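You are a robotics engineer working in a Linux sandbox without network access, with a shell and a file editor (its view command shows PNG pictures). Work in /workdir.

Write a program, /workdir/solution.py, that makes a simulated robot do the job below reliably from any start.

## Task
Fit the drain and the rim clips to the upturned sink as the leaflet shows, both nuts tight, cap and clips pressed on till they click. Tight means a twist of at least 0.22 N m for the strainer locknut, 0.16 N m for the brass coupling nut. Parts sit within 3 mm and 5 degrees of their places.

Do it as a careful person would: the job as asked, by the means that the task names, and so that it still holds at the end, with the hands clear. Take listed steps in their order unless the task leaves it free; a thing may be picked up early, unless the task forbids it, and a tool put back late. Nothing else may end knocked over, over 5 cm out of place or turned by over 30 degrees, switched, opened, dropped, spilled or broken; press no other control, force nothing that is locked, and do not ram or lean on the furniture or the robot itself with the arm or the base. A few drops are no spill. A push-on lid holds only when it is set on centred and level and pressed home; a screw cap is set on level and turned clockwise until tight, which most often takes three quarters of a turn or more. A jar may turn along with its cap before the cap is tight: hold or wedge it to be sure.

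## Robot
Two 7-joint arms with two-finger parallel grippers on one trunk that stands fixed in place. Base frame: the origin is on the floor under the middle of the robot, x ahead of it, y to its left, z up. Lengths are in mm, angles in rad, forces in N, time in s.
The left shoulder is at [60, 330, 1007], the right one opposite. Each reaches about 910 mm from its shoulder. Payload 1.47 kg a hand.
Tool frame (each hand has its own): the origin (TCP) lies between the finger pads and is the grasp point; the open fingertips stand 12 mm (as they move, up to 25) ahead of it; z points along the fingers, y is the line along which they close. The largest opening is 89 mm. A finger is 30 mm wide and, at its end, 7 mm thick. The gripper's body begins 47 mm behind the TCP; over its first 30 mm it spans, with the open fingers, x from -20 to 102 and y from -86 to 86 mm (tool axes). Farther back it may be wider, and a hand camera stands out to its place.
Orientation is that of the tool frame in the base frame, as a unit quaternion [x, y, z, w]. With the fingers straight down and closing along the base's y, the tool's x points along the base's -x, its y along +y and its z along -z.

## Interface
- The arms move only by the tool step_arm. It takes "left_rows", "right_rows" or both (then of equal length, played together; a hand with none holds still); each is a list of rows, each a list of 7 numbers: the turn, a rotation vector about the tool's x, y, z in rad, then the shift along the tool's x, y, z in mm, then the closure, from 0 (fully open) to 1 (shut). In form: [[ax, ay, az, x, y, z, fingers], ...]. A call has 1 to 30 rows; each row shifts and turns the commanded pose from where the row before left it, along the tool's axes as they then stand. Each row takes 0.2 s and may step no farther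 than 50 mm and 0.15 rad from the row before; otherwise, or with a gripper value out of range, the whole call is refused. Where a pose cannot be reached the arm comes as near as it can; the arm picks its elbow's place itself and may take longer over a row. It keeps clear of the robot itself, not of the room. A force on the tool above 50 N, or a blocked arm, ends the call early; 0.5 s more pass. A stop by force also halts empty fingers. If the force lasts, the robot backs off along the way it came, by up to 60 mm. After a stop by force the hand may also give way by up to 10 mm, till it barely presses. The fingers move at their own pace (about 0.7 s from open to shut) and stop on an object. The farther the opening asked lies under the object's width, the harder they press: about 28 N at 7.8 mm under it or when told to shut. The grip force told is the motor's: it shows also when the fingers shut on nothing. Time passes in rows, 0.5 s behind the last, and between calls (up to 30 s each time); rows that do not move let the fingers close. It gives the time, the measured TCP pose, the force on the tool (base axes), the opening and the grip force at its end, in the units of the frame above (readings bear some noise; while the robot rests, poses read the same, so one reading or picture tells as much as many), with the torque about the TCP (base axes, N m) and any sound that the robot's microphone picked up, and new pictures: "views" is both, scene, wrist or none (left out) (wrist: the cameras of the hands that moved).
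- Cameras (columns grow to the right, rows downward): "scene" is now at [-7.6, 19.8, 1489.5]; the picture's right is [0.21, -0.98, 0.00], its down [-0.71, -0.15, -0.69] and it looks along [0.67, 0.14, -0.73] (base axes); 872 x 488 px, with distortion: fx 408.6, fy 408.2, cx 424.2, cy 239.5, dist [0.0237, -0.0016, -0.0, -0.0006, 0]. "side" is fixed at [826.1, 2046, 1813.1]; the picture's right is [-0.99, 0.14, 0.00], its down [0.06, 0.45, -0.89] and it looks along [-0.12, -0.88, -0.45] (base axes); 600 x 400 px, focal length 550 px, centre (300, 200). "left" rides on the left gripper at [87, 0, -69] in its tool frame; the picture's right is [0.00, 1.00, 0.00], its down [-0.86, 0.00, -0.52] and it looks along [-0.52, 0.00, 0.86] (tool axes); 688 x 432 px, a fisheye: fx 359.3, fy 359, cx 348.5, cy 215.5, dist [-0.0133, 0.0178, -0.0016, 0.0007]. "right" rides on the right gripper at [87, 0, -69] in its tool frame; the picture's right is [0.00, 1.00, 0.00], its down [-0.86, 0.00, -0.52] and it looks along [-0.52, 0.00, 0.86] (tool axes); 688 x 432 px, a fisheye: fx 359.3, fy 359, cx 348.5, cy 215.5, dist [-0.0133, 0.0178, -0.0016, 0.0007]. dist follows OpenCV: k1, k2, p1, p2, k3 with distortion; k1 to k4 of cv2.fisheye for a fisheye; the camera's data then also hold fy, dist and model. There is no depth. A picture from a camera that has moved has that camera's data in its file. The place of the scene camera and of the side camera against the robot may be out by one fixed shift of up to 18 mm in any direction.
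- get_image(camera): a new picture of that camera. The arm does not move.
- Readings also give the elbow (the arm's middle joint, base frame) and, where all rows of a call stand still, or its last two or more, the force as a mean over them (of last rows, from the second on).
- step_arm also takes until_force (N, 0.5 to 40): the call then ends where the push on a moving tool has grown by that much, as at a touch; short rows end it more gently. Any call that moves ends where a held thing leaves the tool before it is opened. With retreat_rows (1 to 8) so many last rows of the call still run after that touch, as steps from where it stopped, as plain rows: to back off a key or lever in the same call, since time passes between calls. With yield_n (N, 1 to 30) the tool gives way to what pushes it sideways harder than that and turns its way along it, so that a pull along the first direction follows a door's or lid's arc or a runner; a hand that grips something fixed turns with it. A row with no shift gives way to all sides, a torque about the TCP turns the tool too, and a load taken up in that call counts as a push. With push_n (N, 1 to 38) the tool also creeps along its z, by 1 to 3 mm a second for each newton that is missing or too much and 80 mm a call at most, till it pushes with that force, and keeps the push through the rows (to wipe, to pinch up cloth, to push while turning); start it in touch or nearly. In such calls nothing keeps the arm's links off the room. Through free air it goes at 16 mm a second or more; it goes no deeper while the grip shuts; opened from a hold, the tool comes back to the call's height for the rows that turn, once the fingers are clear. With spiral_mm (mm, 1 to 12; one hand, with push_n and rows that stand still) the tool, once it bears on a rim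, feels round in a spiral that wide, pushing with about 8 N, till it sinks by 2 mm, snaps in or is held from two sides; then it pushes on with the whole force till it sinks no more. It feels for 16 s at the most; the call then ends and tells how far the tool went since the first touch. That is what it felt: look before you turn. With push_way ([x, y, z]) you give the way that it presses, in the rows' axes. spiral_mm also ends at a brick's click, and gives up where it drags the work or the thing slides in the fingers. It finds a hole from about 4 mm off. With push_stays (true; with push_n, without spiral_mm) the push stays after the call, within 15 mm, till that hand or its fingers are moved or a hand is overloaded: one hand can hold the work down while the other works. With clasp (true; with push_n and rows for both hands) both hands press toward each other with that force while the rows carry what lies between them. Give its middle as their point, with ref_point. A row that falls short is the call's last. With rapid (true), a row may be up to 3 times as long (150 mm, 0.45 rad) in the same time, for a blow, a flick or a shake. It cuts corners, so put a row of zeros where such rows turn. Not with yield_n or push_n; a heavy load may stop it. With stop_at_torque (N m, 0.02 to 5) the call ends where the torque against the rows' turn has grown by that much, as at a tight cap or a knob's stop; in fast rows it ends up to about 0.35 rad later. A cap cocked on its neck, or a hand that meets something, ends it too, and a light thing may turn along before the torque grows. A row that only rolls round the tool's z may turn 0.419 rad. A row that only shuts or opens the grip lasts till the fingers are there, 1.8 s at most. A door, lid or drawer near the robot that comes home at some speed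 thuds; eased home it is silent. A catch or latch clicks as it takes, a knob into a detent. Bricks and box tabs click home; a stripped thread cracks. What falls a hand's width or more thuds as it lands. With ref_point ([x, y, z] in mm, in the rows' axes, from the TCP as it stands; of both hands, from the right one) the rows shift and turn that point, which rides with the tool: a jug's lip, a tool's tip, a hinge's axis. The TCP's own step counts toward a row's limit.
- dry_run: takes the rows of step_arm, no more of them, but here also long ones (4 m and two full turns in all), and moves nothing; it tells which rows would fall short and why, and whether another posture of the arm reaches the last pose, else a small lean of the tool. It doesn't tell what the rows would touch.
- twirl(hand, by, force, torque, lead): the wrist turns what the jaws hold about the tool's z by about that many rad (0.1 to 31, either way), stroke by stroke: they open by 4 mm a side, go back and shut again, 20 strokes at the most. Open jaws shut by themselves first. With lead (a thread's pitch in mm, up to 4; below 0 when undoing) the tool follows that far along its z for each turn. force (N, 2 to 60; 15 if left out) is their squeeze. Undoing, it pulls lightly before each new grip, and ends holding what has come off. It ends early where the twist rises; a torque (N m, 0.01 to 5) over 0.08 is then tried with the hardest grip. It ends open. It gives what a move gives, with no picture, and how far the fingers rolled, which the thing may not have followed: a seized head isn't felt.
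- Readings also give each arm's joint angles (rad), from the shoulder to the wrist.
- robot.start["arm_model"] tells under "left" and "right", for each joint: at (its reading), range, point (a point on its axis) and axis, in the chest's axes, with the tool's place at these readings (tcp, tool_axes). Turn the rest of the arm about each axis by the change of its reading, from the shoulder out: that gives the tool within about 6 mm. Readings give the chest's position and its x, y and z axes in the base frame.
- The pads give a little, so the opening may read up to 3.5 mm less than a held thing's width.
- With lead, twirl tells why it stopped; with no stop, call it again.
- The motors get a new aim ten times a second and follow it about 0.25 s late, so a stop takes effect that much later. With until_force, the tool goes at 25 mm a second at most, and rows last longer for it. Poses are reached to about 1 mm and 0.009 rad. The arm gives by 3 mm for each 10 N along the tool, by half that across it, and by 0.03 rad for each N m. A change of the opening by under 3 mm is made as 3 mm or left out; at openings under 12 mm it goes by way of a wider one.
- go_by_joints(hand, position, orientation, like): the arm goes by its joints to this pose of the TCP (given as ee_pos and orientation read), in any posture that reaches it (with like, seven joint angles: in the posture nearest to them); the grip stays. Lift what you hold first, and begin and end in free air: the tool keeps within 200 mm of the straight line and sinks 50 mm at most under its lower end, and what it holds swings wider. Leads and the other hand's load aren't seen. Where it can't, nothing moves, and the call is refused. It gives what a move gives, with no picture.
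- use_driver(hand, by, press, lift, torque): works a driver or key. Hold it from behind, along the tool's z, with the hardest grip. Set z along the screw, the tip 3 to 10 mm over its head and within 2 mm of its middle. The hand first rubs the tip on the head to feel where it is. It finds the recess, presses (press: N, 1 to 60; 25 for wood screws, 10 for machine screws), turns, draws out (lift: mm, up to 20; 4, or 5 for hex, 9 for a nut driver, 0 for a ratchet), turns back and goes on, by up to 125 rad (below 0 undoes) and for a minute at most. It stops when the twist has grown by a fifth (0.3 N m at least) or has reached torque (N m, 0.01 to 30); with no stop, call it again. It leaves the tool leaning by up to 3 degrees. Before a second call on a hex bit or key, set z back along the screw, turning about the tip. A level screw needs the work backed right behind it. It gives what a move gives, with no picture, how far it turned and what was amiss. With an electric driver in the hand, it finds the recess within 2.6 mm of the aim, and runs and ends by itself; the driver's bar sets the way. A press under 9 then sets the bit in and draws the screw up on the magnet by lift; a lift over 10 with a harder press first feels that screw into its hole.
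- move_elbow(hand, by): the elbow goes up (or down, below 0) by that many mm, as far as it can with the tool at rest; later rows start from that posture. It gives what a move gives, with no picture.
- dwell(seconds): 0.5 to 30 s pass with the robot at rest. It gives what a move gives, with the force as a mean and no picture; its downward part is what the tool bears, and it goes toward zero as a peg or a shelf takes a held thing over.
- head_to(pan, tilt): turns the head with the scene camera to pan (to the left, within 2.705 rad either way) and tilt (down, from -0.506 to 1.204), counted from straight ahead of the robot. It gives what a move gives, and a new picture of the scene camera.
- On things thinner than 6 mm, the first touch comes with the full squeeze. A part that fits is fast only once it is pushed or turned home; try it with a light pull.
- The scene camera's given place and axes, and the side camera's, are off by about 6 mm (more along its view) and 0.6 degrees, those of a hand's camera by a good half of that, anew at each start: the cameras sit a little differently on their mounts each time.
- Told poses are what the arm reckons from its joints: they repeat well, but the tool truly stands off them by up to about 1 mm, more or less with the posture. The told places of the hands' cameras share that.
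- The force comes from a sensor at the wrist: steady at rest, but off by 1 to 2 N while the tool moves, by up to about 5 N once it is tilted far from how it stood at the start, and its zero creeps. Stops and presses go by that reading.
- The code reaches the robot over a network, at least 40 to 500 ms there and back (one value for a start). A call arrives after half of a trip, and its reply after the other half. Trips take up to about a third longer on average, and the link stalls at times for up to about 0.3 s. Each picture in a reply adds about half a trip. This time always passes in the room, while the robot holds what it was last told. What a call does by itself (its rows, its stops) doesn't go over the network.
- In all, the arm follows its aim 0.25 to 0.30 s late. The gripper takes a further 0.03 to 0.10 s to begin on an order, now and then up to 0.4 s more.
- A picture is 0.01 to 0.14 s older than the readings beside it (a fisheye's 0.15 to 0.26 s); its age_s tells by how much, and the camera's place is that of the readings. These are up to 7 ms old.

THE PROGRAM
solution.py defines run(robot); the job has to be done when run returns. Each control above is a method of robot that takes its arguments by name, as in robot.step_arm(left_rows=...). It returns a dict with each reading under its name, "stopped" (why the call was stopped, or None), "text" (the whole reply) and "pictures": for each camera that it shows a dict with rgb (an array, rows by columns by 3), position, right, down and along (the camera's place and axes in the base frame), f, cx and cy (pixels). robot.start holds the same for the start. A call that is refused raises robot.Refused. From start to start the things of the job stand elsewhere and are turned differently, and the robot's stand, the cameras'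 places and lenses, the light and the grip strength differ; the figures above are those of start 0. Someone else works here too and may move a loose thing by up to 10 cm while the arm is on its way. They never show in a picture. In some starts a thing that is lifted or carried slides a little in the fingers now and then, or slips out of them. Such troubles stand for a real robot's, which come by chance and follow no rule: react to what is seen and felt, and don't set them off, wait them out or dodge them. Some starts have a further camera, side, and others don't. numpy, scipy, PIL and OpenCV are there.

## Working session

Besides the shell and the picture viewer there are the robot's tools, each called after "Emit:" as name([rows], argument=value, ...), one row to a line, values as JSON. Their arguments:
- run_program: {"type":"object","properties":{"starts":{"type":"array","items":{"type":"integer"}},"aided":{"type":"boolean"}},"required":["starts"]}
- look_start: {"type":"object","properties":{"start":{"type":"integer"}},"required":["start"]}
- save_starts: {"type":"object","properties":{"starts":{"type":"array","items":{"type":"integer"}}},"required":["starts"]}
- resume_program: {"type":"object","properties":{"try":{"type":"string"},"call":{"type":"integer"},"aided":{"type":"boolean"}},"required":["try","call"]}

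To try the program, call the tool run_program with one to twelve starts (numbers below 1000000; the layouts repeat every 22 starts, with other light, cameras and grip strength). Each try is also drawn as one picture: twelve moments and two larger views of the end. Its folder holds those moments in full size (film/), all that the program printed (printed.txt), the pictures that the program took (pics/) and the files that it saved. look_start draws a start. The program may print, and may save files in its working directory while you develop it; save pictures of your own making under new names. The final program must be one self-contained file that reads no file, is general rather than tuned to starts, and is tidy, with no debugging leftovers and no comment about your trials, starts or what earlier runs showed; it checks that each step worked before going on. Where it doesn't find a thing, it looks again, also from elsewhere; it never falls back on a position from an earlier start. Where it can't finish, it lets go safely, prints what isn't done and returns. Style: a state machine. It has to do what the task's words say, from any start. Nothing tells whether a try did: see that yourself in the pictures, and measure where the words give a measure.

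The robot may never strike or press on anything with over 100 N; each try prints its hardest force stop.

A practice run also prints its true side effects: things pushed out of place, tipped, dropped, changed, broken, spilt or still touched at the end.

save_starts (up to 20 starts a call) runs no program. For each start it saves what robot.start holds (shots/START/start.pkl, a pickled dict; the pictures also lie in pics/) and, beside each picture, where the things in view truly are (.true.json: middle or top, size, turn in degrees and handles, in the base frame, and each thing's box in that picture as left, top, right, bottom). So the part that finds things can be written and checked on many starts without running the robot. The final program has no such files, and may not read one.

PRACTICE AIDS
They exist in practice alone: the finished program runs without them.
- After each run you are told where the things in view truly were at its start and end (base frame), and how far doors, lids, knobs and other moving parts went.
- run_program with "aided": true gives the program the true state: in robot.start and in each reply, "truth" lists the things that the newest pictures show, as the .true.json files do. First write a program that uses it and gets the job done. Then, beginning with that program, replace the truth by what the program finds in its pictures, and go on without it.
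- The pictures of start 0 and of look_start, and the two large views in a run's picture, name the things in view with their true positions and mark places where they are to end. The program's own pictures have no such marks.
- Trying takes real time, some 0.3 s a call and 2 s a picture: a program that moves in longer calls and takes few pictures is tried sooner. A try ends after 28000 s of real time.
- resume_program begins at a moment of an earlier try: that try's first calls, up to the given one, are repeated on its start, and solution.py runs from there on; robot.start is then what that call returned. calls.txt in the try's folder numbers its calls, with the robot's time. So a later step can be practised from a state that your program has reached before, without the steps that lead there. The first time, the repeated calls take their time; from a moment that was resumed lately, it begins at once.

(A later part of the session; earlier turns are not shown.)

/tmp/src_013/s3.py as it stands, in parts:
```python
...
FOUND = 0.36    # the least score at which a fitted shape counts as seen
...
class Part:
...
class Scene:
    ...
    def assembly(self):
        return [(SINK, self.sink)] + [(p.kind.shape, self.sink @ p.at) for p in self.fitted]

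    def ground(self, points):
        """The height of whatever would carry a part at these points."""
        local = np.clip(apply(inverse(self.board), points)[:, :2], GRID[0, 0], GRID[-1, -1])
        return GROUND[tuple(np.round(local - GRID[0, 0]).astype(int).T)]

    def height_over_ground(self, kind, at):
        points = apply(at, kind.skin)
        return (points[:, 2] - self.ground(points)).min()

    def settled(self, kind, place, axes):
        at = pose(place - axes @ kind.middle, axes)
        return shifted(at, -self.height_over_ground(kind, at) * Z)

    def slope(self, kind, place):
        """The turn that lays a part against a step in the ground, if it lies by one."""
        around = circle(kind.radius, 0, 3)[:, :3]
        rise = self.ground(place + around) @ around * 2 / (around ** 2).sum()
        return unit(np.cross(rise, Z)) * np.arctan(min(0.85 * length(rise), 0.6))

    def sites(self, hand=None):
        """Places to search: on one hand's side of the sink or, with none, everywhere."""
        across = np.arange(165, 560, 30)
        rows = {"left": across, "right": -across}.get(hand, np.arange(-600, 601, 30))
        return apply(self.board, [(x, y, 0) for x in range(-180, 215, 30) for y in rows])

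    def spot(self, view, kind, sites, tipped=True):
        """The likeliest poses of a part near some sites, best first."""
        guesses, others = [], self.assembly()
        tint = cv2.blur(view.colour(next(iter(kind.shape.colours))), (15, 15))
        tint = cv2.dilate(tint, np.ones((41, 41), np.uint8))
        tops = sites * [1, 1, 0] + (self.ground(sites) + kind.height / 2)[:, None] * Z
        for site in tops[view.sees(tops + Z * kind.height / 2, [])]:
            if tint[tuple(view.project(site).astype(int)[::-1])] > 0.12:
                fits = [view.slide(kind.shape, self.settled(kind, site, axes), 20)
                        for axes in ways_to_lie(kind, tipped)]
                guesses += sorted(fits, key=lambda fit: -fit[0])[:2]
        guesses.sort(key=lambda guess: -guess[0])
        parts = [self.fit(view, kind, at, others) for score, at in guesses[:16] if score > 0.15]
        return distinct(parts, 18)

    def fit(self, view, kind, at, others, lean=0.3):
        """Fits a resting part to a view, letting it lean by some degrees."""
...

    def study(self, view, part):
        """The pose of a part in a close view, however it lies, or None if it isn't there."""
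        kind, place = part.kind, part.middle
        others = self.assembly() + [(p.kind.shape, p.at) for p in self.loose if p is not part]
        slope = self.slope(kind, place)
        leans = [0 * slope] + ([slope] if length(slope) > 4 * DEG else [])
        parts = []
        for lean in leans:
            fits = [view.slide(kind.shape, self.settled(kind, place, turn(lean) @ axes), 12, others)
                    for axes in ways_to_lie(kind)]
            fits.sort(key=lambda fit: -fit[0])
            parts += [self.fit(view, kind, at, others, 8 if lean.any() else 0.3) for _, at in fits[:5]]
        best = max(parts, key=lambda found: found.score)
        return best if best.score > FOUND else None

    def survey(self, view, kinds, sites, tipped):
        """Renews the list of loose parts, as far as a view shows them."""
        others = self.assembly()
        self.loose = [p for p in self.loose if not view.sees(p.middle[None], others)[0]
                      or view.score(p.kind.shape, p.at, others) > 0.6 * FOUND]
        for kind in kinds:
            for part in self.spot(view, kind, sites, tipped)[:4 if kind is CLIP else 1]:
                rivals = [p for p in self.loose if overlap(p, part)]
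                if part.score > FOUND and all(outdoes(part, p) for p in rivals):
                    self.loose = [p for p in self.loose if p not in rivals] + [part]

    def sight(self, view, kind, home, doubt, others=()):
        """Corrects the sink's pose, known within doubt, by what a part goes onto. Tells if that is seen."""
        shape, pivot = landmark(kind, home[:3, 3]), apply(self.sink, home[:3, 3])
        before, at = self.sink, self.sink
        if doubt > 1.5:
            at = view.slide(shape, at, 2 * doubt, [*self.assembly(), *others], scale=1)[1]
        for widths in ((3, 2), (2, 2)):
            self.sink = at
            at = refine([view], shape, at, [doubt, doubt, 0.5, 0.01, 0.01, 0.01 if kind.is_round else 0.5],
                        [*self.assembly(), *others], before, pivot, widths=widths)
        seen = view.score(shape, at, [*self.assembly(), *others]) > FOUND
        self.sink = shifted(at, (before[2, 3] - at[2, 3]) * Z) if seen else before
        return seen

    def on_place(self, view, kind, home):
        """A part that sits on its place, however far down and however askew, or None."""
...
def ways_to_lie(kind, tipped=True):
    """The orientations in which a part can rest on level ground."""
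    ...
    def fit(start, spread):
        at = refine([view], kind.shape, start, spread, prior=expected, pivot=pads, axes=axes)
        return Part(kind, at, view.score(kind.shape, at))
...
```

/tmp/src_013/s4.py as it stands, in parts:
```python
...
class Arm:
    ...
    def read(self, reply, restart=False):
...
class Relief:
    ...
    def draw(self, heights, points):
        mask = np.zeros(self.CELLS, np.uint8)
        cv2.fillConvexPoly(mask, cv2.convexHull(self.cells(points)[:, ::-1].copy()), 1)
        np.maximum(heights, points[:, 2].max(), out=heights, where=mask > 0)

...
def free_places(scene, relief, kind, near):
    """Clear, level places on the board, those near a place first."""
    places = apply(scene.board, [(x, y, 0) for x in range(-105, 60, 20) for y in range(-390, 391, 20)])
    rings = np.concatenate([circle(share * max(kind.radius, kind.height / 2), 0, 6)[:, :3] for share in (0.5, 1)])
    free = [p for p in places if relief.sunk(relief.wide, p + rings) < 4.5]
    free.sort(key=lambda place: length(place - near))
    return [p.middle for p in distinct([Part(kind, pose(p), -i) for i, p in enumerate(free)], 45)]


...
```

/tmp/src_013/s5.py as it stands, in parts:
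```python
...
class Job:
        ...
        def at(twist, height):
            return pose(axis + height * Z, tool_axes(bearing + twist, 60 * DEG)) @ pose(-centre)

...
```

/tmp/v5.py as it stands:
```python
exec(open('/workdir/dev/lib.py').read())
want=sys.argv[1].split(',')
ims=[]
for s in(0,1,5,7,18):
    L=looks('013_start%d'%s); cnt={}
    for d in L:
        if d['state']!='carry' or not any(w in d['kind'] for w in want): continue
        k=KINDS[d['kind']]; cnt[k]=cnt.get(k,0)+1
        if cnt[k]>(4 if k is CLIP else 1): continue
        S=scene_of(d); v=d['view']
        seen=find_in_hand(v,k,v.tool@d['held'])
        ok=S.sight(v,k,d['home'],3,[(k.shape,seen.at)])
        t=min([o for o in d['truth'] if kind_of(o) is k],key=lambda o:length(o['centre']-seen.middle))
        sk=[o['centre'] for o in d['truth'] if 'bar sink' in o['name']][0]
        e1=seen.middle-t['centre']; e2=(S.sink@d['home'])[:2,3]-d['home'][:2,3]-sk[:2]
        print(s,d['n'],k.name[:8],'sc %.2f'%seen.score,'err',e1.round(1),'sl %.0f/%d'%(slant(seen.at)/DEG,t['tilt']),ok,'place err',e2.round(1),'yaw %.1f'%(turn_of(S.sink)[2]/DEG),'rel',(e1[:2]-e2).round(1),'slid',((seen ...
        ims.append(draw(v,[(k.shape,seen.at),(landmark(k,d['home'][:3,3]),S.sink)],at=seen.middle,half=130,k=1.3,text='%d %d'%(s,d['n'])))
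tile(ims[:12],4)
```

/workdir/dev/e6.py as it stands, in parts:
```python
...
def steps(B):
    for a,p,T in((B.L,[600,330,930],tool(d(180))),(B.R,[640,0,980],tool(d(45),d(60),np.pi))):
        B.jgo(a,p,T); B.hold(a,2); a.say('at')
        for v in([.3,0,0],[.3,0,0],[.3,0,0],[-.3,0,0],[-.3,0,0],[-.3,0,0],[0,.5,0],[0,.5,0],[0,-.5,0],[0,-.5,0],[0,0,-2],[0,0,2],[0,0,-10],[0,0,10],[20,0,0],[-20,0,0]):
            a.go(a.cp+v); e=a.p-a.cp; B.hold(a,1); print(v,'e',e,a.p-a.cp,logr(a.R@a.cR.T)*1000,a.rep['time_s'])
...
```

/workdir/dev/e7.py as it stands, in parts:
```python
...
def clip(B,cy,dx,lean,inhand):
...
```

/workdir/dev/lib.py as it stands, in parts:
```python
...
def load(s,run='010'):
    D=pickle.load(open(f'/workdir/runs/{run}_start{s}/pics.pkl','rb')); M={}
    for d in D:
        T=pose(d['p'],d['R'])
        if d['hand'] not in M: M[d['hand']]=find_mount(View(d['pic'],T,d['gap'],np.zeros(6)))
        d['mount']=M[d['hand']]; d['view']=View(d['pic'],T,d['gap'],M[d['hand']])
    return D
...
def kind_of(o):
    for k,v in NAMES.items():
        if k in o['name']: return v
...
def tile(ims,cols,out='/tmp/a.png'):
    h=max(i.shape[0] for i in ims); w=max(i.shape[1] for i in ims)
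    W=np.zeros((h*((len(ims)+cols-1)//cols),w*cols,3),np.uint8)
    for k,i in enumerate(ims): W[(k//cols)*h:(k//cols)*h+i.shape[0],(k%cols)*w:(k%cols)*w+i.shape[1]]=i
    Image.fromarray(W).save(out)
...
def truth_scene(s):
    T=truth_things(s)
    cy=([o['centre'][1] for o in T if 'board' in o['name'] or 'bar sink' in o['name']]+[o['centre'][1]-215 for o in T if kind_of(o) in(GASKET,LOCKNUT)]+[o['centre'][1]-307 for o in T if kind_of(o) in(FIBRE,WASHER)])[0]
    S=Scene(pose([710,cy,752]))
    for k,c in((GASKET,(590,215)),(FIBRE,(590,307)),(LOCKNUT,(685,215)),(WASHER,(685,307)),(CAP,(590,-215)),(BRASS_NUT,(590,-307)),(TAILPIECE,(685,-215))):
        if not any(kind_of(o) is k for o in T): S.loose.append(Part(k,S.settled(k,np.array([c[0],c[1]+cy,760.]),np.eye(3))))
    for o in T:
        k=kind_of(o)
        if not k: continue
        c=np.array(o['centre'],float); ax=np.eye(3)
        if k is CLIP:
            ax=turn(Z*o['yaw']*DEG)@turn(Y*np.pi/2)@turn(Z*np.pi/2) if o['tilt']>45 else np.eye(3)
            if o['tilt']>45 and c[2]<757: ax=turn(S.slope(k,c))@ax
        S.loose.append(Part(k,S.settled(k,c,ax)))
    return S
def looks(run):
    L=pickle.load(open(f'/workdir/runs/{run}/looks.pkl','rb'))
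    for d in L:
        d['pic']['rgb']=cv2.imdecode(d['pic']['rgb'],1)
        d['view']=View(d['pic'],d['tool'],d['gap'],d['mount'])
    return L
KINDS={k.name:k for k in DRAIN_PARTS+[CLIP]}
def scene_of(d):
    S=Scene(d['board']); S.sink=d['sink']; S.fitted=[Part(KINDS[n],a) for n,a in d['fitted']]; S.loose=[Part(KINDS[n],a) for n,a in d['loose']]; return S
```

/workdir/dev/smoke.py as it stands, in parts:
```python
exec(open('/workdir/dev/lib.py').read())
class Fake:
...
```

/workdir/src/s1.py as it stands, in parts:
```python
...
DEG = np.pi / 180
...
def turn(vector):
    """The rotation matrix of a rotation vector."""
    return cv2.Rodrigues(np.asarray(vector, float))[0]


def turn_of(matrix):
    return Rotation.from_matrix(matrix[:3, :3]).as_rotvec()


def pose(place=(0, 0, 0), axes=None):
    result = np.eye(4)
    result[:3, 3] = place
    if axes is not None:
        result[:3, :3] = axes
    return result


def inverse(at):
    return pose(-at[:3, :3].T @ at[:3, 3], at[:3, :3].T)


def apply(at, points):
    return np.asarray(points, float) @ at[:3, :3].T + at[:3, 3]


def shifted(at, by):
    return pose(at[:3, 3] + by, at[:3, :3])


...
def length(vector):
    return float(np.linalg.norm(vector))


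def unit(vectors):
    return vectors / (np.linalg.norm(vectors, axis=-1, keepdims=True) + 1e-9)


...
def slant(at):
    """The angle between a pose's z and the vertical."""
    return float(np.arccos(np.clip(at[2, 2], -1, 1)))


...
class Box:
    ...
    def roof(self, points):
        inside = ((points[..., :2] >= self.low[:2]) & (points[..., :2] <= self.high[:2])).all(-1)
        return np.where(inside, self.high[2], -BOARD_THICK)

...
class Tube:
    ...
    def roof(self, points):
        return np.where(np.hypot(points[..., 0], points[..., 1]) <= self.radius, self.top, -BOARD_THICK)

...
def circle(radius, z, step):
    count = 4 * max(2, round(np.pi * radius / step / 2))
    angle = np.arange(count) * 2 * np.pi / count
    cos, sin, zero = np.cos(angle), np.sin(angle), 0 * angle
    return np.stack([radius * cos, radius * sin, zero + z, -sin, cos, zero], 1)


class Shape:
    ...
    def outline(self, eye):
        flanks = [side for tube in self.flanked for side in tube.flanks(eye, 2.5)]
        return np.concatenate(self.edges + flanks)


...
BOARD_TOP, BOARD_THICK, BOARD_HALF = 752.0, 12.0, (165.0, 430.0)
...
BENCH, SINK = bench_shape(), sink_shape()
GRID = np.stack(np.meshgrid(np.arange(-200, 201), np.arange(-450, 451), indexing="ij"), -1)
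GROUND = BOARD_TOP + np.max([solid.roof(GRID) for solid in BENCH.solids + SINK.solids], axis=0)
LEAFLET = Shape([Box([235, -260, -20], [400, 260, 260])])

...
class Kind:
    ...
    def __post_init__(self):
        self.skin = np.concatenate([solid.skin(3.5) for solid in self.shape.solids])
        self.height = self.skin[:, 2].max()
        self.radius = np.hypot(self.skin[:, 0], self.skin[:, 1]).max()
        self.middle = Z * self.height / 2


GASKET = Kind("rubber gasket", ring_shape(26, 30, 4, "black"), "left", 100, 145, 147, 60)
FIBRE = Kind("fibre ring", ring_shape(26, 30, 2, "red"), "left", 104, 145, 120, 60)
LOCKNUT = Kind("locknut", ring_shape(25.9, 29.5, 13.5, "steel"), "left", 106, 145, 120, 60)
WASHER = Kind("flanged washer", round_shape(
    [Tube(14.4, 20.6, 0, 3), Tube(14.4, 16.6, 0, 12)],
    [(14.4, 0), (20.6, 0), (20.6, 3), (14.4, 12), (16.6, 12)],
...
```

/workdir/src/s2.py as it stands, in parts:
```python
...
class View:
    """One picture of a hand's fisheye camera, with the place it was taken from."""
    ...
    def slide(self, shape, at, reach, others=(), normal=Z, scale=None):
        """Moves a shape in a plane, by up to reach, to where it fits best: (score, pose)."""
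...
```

```bash
cd /workdir; python3 - <<'EOF'
p='/workdir/src/s3.py'; s=open(p).read()
old=s[s.index("    def slope(self, kind, place):"):s.index("    def sites(self")]
s=s.replace(old,'''    def leans(self, kind, place):
        """The turns by which a part may lie off the level, where the ground has steps."""
        around = np.concatenate([circle(share * kind.reach, 0, 3)[:, :3] for share in (0.5, 1, 1.3)])
        if np.ptp(self.ground(place + around)) < 2:
            return []
        return list(circle(16 * DEG, 0, 1)[:, :3])

''')
old=s[s.index("    def study(self, view, part):"):s.index("    def survey(self")]
s=s.replace(old,'''    def study(self, view, part):
        """The pose of a part in a close view, however it lies, or None if it isn't there."""
        kind, place = part.kind, part.middle
        others = self.assembly() + [(p.kind.shape, p.at) for p in self.loose if p is not part]

        def best_of(leans, freedom):
            fits = [view.slide(kind.shape, self.settled(kind, place, turn(lean) @ axes), 12, others)
                    for lean, axes in product(leans, ways_to_lie(kind))]
            fits.sort(key=lambda fit: -fit[0])
            return [self.fit(view, kind, at, others, freedom) for _, at in fits[:6]]
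        level, leaning = best_of([0 * Z], 0.3), best_of(self.leans(kind, place), 8)
        best = max(level + leaning, key=lambda found: found.score - 0.05 * (found in leaning))
        return Part(kind, kind.spun_like(best.at, part.at), best.score) if best.score > FOUND else None

''')
open(p,'w').write(s)
p='/workdir/src/s1.py'; s=open(p).read()
s=s.replace('''        self.middle = Z * self.height / 2
''','''        self.middle = Z * self.height / 2
        self.reach = max(self.radius, self.height / 2)

    def spun_like(self, at, other):
        """Of the poses that look the same as one, that which is nearest to another."""
        spins = [at @ pose(axes=turn(spin * DEG * Z)) for spin in range(0, 360, 2 if self.is_round else 180)]
        return max(spins, key=lambda spun: np.trace(spun[:3, :3].T @ other[:3, :3]))
''')
open(p,'w').write(s)
p='/workdir/src/s4.py'; s=open(p).read()
s=s.replace("share * max(kind.radius, kind.height / 2)","share * kind.reach")
open(p,'w').write(s)
p='/workdir/dev/lib.py'; s=open(p).read()
s=s.replace("ax=turn(S.slope(k,c))@ax","ax=turn(old_slope(S,k,c))@ax")
s=s.replace("        d['view']=View(d['pic'],d['tool'],d['gap'],d['mount'])","        d['view']=View(d['pic'],d['tool'],d['gap'],d['mount'])\n        if abs(d['home'][1,3])==134: d['home']=shifted(d['home'],Y*np.sign(d['home'][1,3]))")
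s+='''def old_slope(self, kind, place):
    around = circle(kind.radius, 0, 3)[:, :3]
    rise = self.ground(place + around) @ around * 2 / (around ** 2).sum()
    return unit(np.cross(rise, Z)) * np.arctan(min(0.85 * length(rise), 0.6))
'''
open(p,'w').write(s)
EOF
cat > /tmp/v10.py <<'EOF'
exec(open('/workdir/dev/lib.py').read())
def test(d,tag,ims=None):
    S=scene_of(d); v=d['view']; k=KINDS[d['kind']]
    P=min([p for p in S.loose if p.kind is k],key=lambda p:length(p.at[:3,3]-d['part'][:3,3])); t0=time.time(); r=S.study(v,P)
    T=[o for o in d['truth'] if kind_of(o) is k]
    if r is None or not T: print(tag,d['n'],k.name,'None' if r is None else 'phantom %.2f'%r.score,len(T)); return
    t=min(T,key=lambda o:length(o['centre']-r.middle)); e=r.middle-t['centre']; sl=slant(r.at)/DEG
    if ims is not None or length(e)>2.2 or abs(sl-t['tilt'])>3: print(tag,d['n'],k.name,'sc %.2f'%r.score,e.round(1),'sl %.0f/%d'%(sl,t['tilt']),'%.1fs'%(time.time()-t0),flush=True)
    if ims is not None: ims.append(draw(v,[(k.shape,r.at)],at=r.middle,half=80,k=2,text='%s %d'%(tag,d['n'])))
if __name__=='__main__':
  ims=[]
  for s,ids in((3,(98,100,103,106)),(8,(460,463,466,468)),(13,(58,60,63,65))):
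    L=pickle.load(open(f'/workdir/runs/013_start{s}/looks.pkl','rb'))
    for i in ids:
        d=L[min(i,len(L)-1)]; d['pic']['rgb']=cv2.imdecode(d['pic']['rgb'],1); d['view']=View(d['pic'],d['tool'],d['gap'],d['mount'])
        if d['state'] in('approach','plan'): test(d,s,ims)
    del L
  tile(ims,4)
  for s in(0,1,7,18):
    for d in looks('013_start%d'%s):
        if d['state']=='approach': test(d,s)
EOF
time python3 /tmp/v10.py
```

```text
3 98 flanged washer sc 0.85 [0.3 0.6 0.8] sl 17/18 0.4s
3 100 flanged washer sc 0.85 [-0.2  0.5 -0.2] sl 14/13 0.4s
3 103 flanged washer sc 0.82 [0.7 1.1 0.7] sl 11/12 0.4s
3 106 flanged washer sc 0.83 [0.  1.2 0.6] sl 11/11 0.4s
8 460 flanged washer sc 0.84 [ 0.3 -1.1 -0. ] sl 18/18 0.5s
8 463 flanged washer sc 0.82 [ 1.1 -0.1 -0.7] sl 13/13 0.5s
8 466 flanged washer sc 0.86 [ 0.4 -0.2  0.6] sl 13/13 0.5s
8 468 flanged washer sc 0.87 [-0.  -0.8 -0.3] sl 11/12 0.5s
13 58 flanged washer sc 0.82 [1.3 0.6 0.7] sl 17/17 0.5s
13 60 flanged washer sc 0.85 [ 0.2  1.3 -0.2] sl 13/13 0.5s
13 63 flanged washer sc 0.80 [0.2 1.7 0.9] sl 12/12 0.5s
13 65 flanged washer sc 0.78 [1.  1.1 0.9] sl 12/12 0.5s
0 15 locknut None 1
0 16 locknut sc 0.58 [-1.1 -1.2 -2.3] sl 15/15 0.5s
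0 55 rim clip sc 0.63 [ 0.9 -8.3 -4. ] sl 90/90 3.6s
0 57 rim clip sc 0.70 [ 0.8 -2.2 -1.3] sl 95/90 3.5s
0 64 rim clip sc 0.69 [ 0.4 -0.4  2.8] sl 100/90 3.7s
0 66 rim clip sc 0.62 [-0.2 -1.3  1.9] sl 90/90 3.7s
0 67 rim clip sc 0.71 [ 0.1 -2.2 -0.9] sl 88/90 3.7s
0 68 rim clip sc 0.72 [ 0.3 -1.9 -0.2] sl 95/90 4.0s
7 58 rim clip None 4
7 59 rim clip sc 0.77 [-1.3  2.4 -0.6] sl 90/90 3.7s
7 66 rim clip sc 0.60 [-2.2  1.5 -0.6] sl 90/90 0.9s
18 47 rim clip sc 0.62 [2.1 1.  4.3] sl 73/74 4.1s
18 53 rim clip sc 0.61 [ 2.5 -0.1 -0.2] sl 90/90 4.1s
18 58 rim clip sc 0.64 [-2.2  1.3 -0.3] sl 90/90 0.8s
real	1m43.076s
user	1m40.755s
sys	0m2.221s
```

View /tmp/a.png

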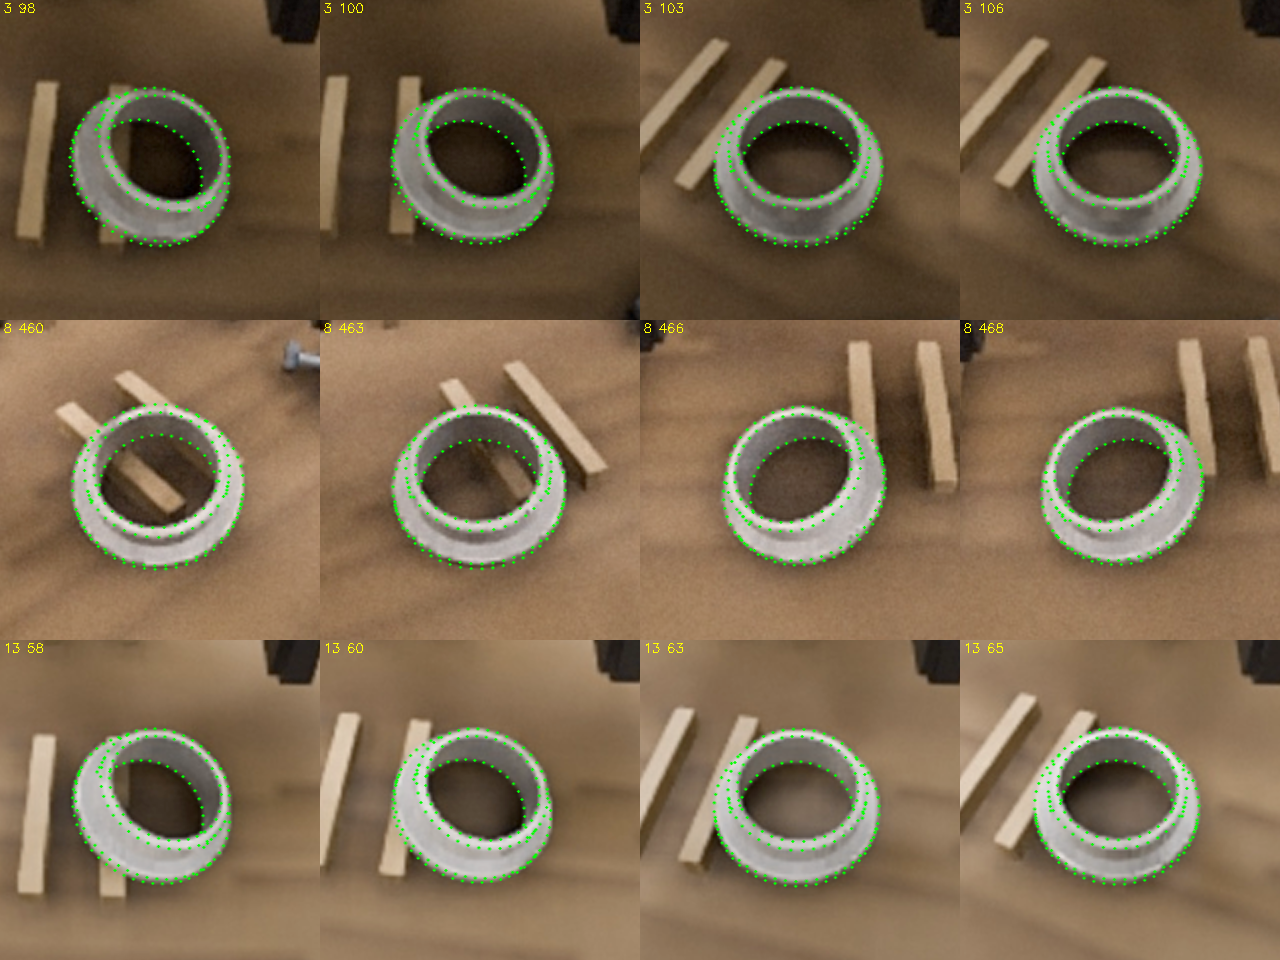

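```bash
cd /workdir; cat > /tmp/v11.py <<'EOF'
__name__='x'; exec(open('/tmp/v10.py').read())
ims=[]
for s,ids in((0,(15,16,55,57,64,66,67,68)),(7,(58,59)),(18,(47,53))):
    L=looks('013_start%d'%s)
    for i in ids:
        n=len(ims); test(L[i],s,ims); d=L[i]
        if len(ims)==n: ims.append(draw(d['view'],[(KINDS[d['kind']].shape,d['part'])],at=d['part'][:3,3],half=160,k=1,text='None %d %d'%(s,i)))
        print('    ',[(o['centre'],o['yaw'],o['tilt'],o['foot_top_z']) for o in d['truth'] if kind_of(o) is KINDS[d['kind']] and length(o['centre']-d['part'][:3,3])<90],d['board'][:2,3],turn_of(d['board'])[2]/DEG)
tile(ims,4)
EOF
python3 /tmp/v11.py
```

```text
0 15 locknut None 1
     [] [707.91 126.65] -0.09828137714020252
0 16 locknut sc 0.58 [-1.1 -1.2 -2.3] sl 15/15 0.5s
     [([682.0, 326.0, 766.0], -90.0, 15, [752.0, 779.0])] [707.91 126.65] -0.09828137714020252
0 55 rim clip sc 0.63 [ 0.9 -8.3 -4. ] sl 90/90 4.2s
     [([567.0, 576.0, 753.0], 95.0, 90, [740.0, 765.0])] [707.91 126.65] -0.09828137714020252
0 57 rim clip sc 0.70 [ 0.8 -2.2 -1.3] sl 95/90 3.9s
     [([567.0, 576.0, 753.0], 95.0, 90, [740.0, 765.0])] [707.91 126.65] -0.09828137714020252
0 64 rim clip sc 0.69 [ 0.4 -0.4  2.8] sl 100/90 3.9s
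     [([567.0, 576.0, 752.0], 95.0, 90, [740.0, 765.0])] [707.91 126.65] -0.09828137714020252
0 66 rim clip sc 0.62 [-0.2 -1.3  1.9] sl 90/90 3.8s
     [([567.0, 576.0, 752.0], 95.0, 90, [740.0, 765.0])] [707.91 126.65] -0.09828137714020252
0 67 rim clip sc 0.71 [ 0.1 -2.2 -0.9] sl 88/90 4.0s
     [([567.0, 576.0, 752.0], 95.0, 90, [740.0, 765.0])] [707.91 126.65] -0.09828137714020252
0 68 rim clip sc 0.72 [ 0.3 -1.9 -0.2] sl 95/90 3.9s
     [([567.0, 576.0, 752.0], 95.0, 90, [740.0, 765.0])] [707.91 126.65] -0.09828137714020252
7 58 rim clip None 4
     [([668.0, 518.0, 759.0], 154.0, 90, [752.0, 766.0])] [709.06 131.94] 0.006202988149872746
7 59 rim clip sc 0.77 [-1.3  2.4 -0.6] sl 90/90 3.8s
     [([733.0, 426.0, 759.0], -159.0, 90, [752.0, 766.0])] [709.06 131.94] 0.006202988149872746
18 47 rim clip sc 0.62 [2.1 1.  4.3] sl 73/74 4.1s
     [([535.0, -211.0, 752.0], -173.0, 74, [740.0, 765.0])] [708.03 129.13] -0.0007252107825885245
18 53 rim clip sc 0.61 [ 2.5 -0.1 -0.2] sl 90/90 4.2s
     [([694.0, 554.0, 759.0], 129.0, 90, [752.0, 766.0])] [708.03 129.13] -0.0007252107825885245
```

View /tmp/a.png

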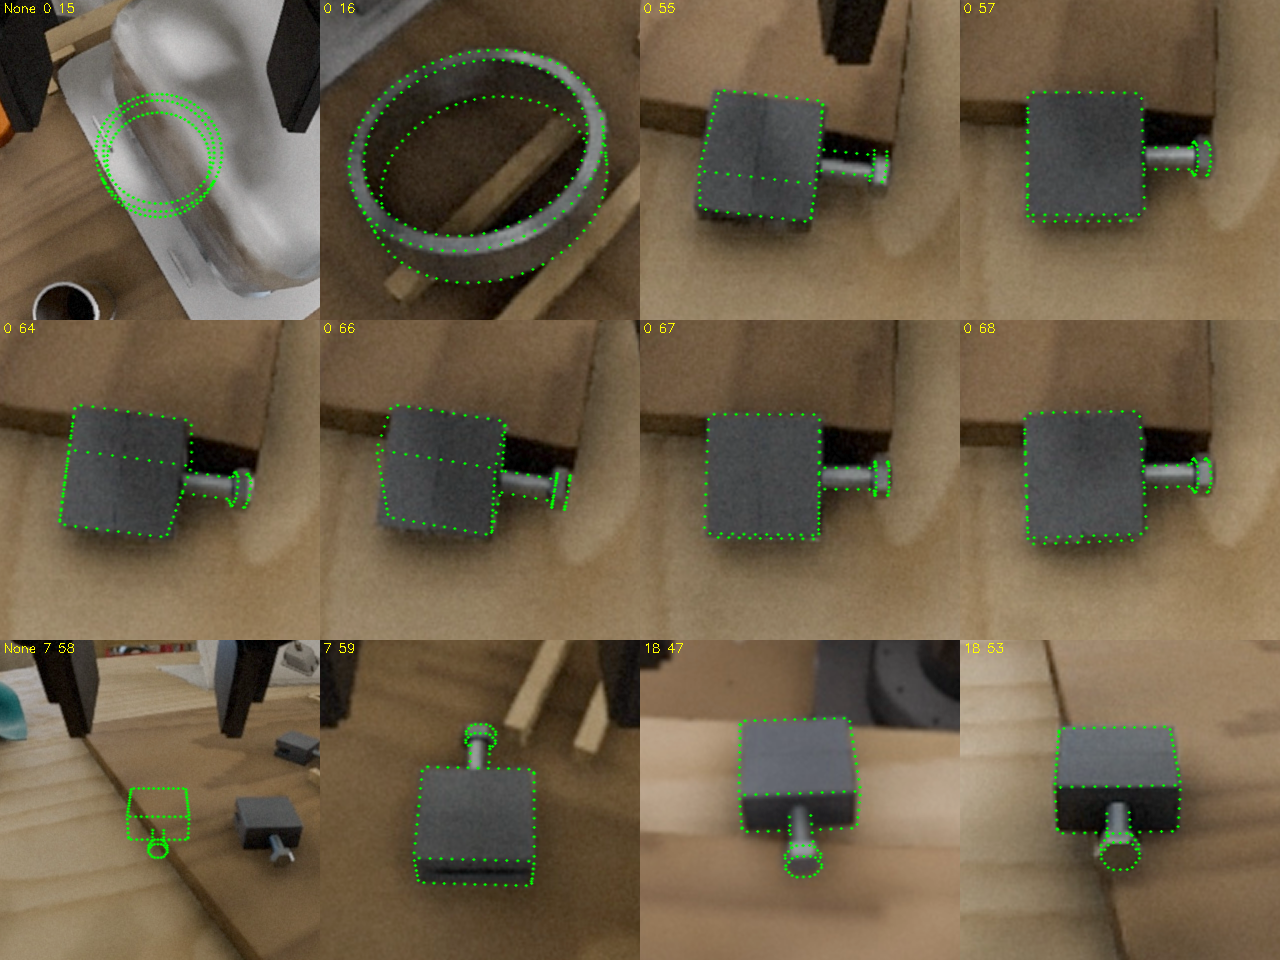

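```bash
cd /workdir; python3 - <<'EOF'
p='/workdir/src/s3.py'; s=open(p).read()
old=s[s.index("    def ground(self, points):"):s.index("    def settled(self")]
s=s.replace(old,'''    def ground(self, points):
        """The least and the greatest height of whatever may carry a part at these points."""
        local = np.clip(apply(inverse(self.board), points)[:, :2], GRID[0, 0], GRID[-1, -1])
        return GROUND[tuple(np.round(local - GRID[0, 0]).astype(int).T)].T

    def height_over_ground(self, kind, at):
        points = apply(at, kind.skin)
        most, least = (points[:, 2] - self.ground(points)).min(1)
        return np.clip(0, least, most)

''')
s=s.replace("        return list(circle(16 * DEG, 0, 1)[:, :3])","        return [angle * DEG * way for angle in (14, 28) for way in circle(1, 0, 1)[:, :3]]")
s=s.replace("(self.ground(sites) + kind.height / 2)","(self.ground(sites)[0] + kind.height / 2)")
s=s.replace("for _, at in fits[:6]]","for _, at in fits[:10]]")
s=s.replace("""        self.sink = shifted(at, (before[2, 3] - at[2, 3]) * Z) if seen else before
""","""        self.sink = shifted(at, (before[2, 3] - at[2, 3]) * Z) if seen else before
        if doubt > 1.5 and not self.fitted:
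            self.board = self.sink
""")
open(p,'w').write(s)
p='/workdir/src/s1.py'; s=open(p).read()
s=s.replace("""GROUND = BOARD_TOP + np.max([solid.roof(GRID) for solid in BENCH.solids + SINK.solids], axis=0)
""","""ROOF = BOARD_TOP + np.max([solid.roof(GRID) for solid in BENCH.solids + SINK.solids], axis=0)
GROUND = np.dstack([cv2.erode(ROOF, np.ones((5, 5))), cv2.dilate(ROOF, np.ones((3, 3)))])
""")
open(p,'w').write(s)
p='/workdir/dev/lib.py'; s=open(p).read()
s=s.replace("self.ground(place + around) @","self.ground(place + around)[1] @")
open(p,'w').write(s)
EOF
python3 /tmp/v11.py | grep -v '^    '
```

```text
0 15 locknut None 1
0 16 locknut sc 0.62 [-0.1 -0.3 -0.1] sl 14/15 0.7s
0 55 rim clip sc 0.74 [ 0.7 -2.1 -0.7] sl 95/90 7.0s
0 57 rim clip sc 0.75 [ 0.3 -2.1 -0.9] sl 91/90 7.2s
0 64 rim clip sc 0.71 [ 0.1 -2.1  0.5] sl 90/90 6.9s
0 66 rim clip sc 0.73 [-0.1 -1.8  0.8] sl 90/90 6.4s
0 67 rim clip sc 0.74 [ 0.1 -2.1  0.1] sl 89/90 6.6s
0 68 rim clip sc 0.71 [ 0.1 -1.8  0.3] sl 92/90 7.1s
7 58 rim clip None 4
7 59 rim clip sc 0.77 [-1.3  2.4 -0.6] sl 90/90 7.3s
18 47 rim clip sc 0.69 [-0.3  0.8 -0.4] sl 76/74 7.8s
18 53 rim clip sc 0.75 [11.  -1.1  6.5] sl 120/90 7.8s
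```

View /tmp/a.png

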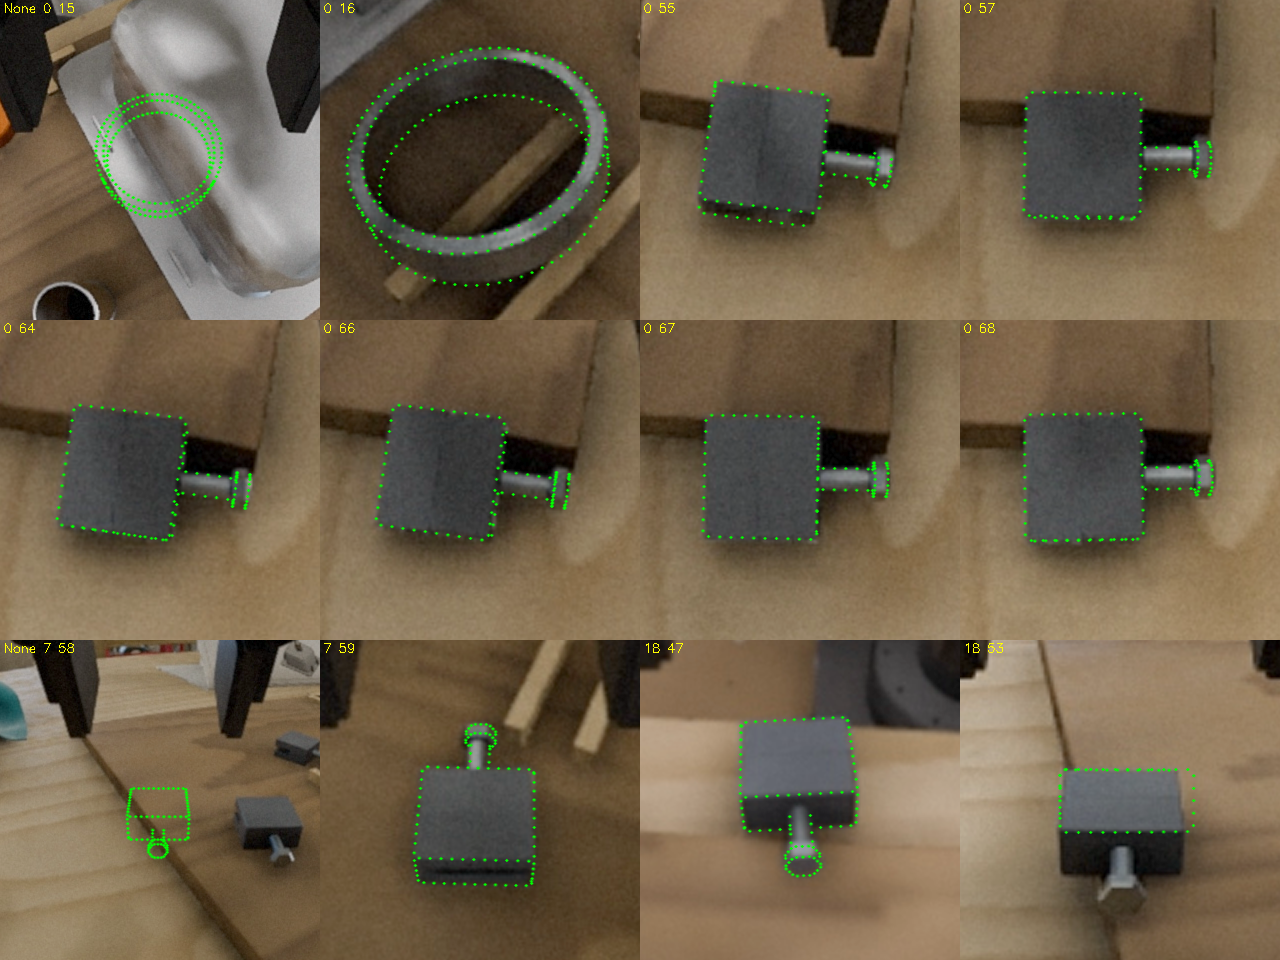

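```bash
cd /workdir; python3 - <<'EOF'
p='/workdir/src/s3.py'; s=open(p).read()
s=s.replace('''        level, leaning = best_of([0 * Z], 0.3), best_of(self.leans(kind, place), 8)
        best = max(level + leaning, key=lambda found: found.score - 0.05 * (found in leaning))
''','''
        def evidence(found):
            edges = len(view.outline(kind.shape, found.at, others)[0])
            return (found.score - 0.05 * (found in leaning) - 0.2) * np.sqrt(edges)
        leaning = best_of(self.leans(kind, place), 8)
        best = max(best_of([0 * Z], 0.3) + leaning, key=evidence)
''')
open(p,'w').write(s)
EOF
cat > /tmp/v12.py <<'EOF'
__name__='x'; exec(open('/tmp/v10.py').read())
for s in eval(sys.argv[1]):
    n=0
    for d in looks('013_start%d'%s):
        if d['state']=='approach':
            d['board']=shifted(d['board'],np.array([710,130 if s!=5 else 180,752])-d['board'][:3,3]); test(d,s); n+=1
    print(s,n,'done')
EOF
python3 /tmp/v12.py "(0,1)" > /tmp/o1.txt & python3 /tmp/v12.py "(7,18,5)"; wait; cat /tmp/o1.txt
```

```text
7 58 rim clip None 4
7 59 rim clip sc 0.77 [-1.3  2.4 -0.6] sl 90/90 7.1s
7 66 rim clip sc 0.60 [-2.2  1.5 -0.6] sl 90/90 1.1s
7 16 done
18 53 rim clip sc 0.61 [ 2.5 -0.1 -0.2] sl 90/90 7.8s
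18 58 rim clip sc 0.64 [-2.2  1.3 -0.3] sl 90/90 0.9s
18 15 done
5 8 done
0 15 locknut None 1
0 68 rim clip sc 0.72 [-0.  -2.3 -0.3] sl 90/90 6.8s
0 23 done
1 18 done
```

```bash
cd /workdir; grep -ho ".\{0,160\}commanded pose.\{0,100\}" runs/00*/printed.txt runs/01[0-2]*/printed.txt | sed 's/[-0-9.]\+/N/g' | sort | uniq -c | sort -rn | head -20; grep -ho ".\{0,160\}short.\{0,160\}" runs/00*/printed.txt runs/01[0-2]*/printed.txt | sed 's/[-0-9.]\+/N/g' | sort | uniq -c | sort -rn | head; sed -n 1,60p dev/base.py | grep -n -i "push\|commanded"
```

```text
      8     > stopped in row N (left hand): the force on the tool changed by as much as was asked; the commanded pose now lies on the row's line, as far along as the tool got
      3     > stopped in row N (right hand): the force on the tool changed by as much as was asked; the commanded pose now lies on the row's line, as far along as the tool got
      2     > stopped in row N (right hand): it sank and bears again, or is held from two sides; the commanded pose is now the measured one
      2     > stopped in row N (left hand): it sank and bears again, or is held from two sides; the commanded pose is now the measured one
      1     > stopped in row N (right hand): the held thing left the tool; the commanded pose is now the measured one
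      1     > stopped in row N (left hand): the torque grew by the amount asked; the commanded pose is now the measured one
17:        if rep['stopped'] or 'commanded pose is now' in rep['text']: s.sync()
```

```bash
cd /workdir; python3 /tmp/v5.py clip | cut -c1-118
```

```text
0 43 rim clip sc 0.84 err [ 0.1 -0.1  0.5] sl 6/6 True place err [-1.  -0.3] yaw -0.0 rel [1.1 0.1] slid [-0.1 -0.  -0
0 49 rim clip sc 0.79 err [ 0.2 -0.2  0.1] sl 0/0 True place err [-0.  0.] yaw 0.1 rel [ 0.2 -0.3] slid [-0.2 -0.  -0.
0 60 rim clip sc 0.80 err [0.5 0.2 0.5] sl 9/9 True place err [ 0.2 -0.2] yaw 0.0 rel [0.2 0.3] slid [-0.1 -0.1 -0.5]
0 70 rim clip sc 0.81 err [-0.3 -0.6  0.8] sl 9/10 True place err [-0.2  0.5] yaw 0.2 rel [-0.2 -1.1] slid [-0.   0.1 
1 43 rim clip sc 0.79 err [0.7 0.7 0.3] sl 0/0 True place err [-0.9 -1.9] yaw -1.3 rel [1.6 2.6] slid [-0.5  0.1 -0.7]
1 49 rim clip sc 0.78 err [-0.3  1.2 -0.1] sl 0/0 True place err [-0.7  1.2] yaw -0.7 rel [0.4 0. ] slid [-0.4  0.3 -0
1 56 rim clip sc 0.81 err [ 0.  -0.3 -1. ] sl 12/12 True place err [ 3.2 -0. ] yaw -0.2 rel [-3.2 -0.3] slid [ 0.1 -0.
1 61 rim clip sc 0.81 err [-0.2  0.7 -0.4] sl 1/1 True place err [-0.1  3.3] yaw -1.1 rel [-0.1 -2.5] slid [-0.1  0.1 
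7 47 rim clip sc 0.81 err [-0.1 -0.6 -0. ] sl 3/3 True place err [-0.3 -0.7] yaw 0.2 rel [0.1 0.1] slid [ 0.2  0.3 -0.
7 52 rim clip sc 0.86 err [-0.  -0.3  0.2] sl 0/0 True place err [ 0.5 -0.7] yaw -0.0 rel [-0.5  0.4] slid [-0.2  0.1 
7 61 rim clip sc 0.81 err [-1.2  1.   0.5] sl 8/8 True place err [-0.8  0.3] yaw -0.0 rel [-0.4  0.7] slid [-0.1 -0.1 
7 67 rim clip sc 0.85 err [-1.2  0.7  0.4] sl 0/0 True place err [0.3 1.4] yaw 0.1 rel [-1.4 -0.7] slid [-0.1 -0.1  0.
18 43 rim clip sc 0.80 err [-0.4 -0.3  0.1] sl 6/6 True place err [-0.5 -0.6] yaw -0.2 rel [0.2 0.2] slid [-0.7 -0.1 -
18 48 rim clip sc 0.68 err [-0.1 -1.7  4. ] sl 1/3 True place err [-1.1  0.4] yaw -0.2 rel [ 1.1 -2. ] slid [ 1.  -0.2
18 54 rim clip sc 0.85 err [ 0.1  0.7 -0.7] sl 9/9 True place err [0.6 1. ] yaw -0.3 rel [-0.5 -0.4] slid [ 0.1  0.1 -
18 59 rim clip sc 0.82 err [ 0.6  0.5 -0.7] sl 9/9 True place err [0.5 1.8] yaw 0.2 rel [ 0.1 -1.3] slid [ 0.2 -0.4 -0
```

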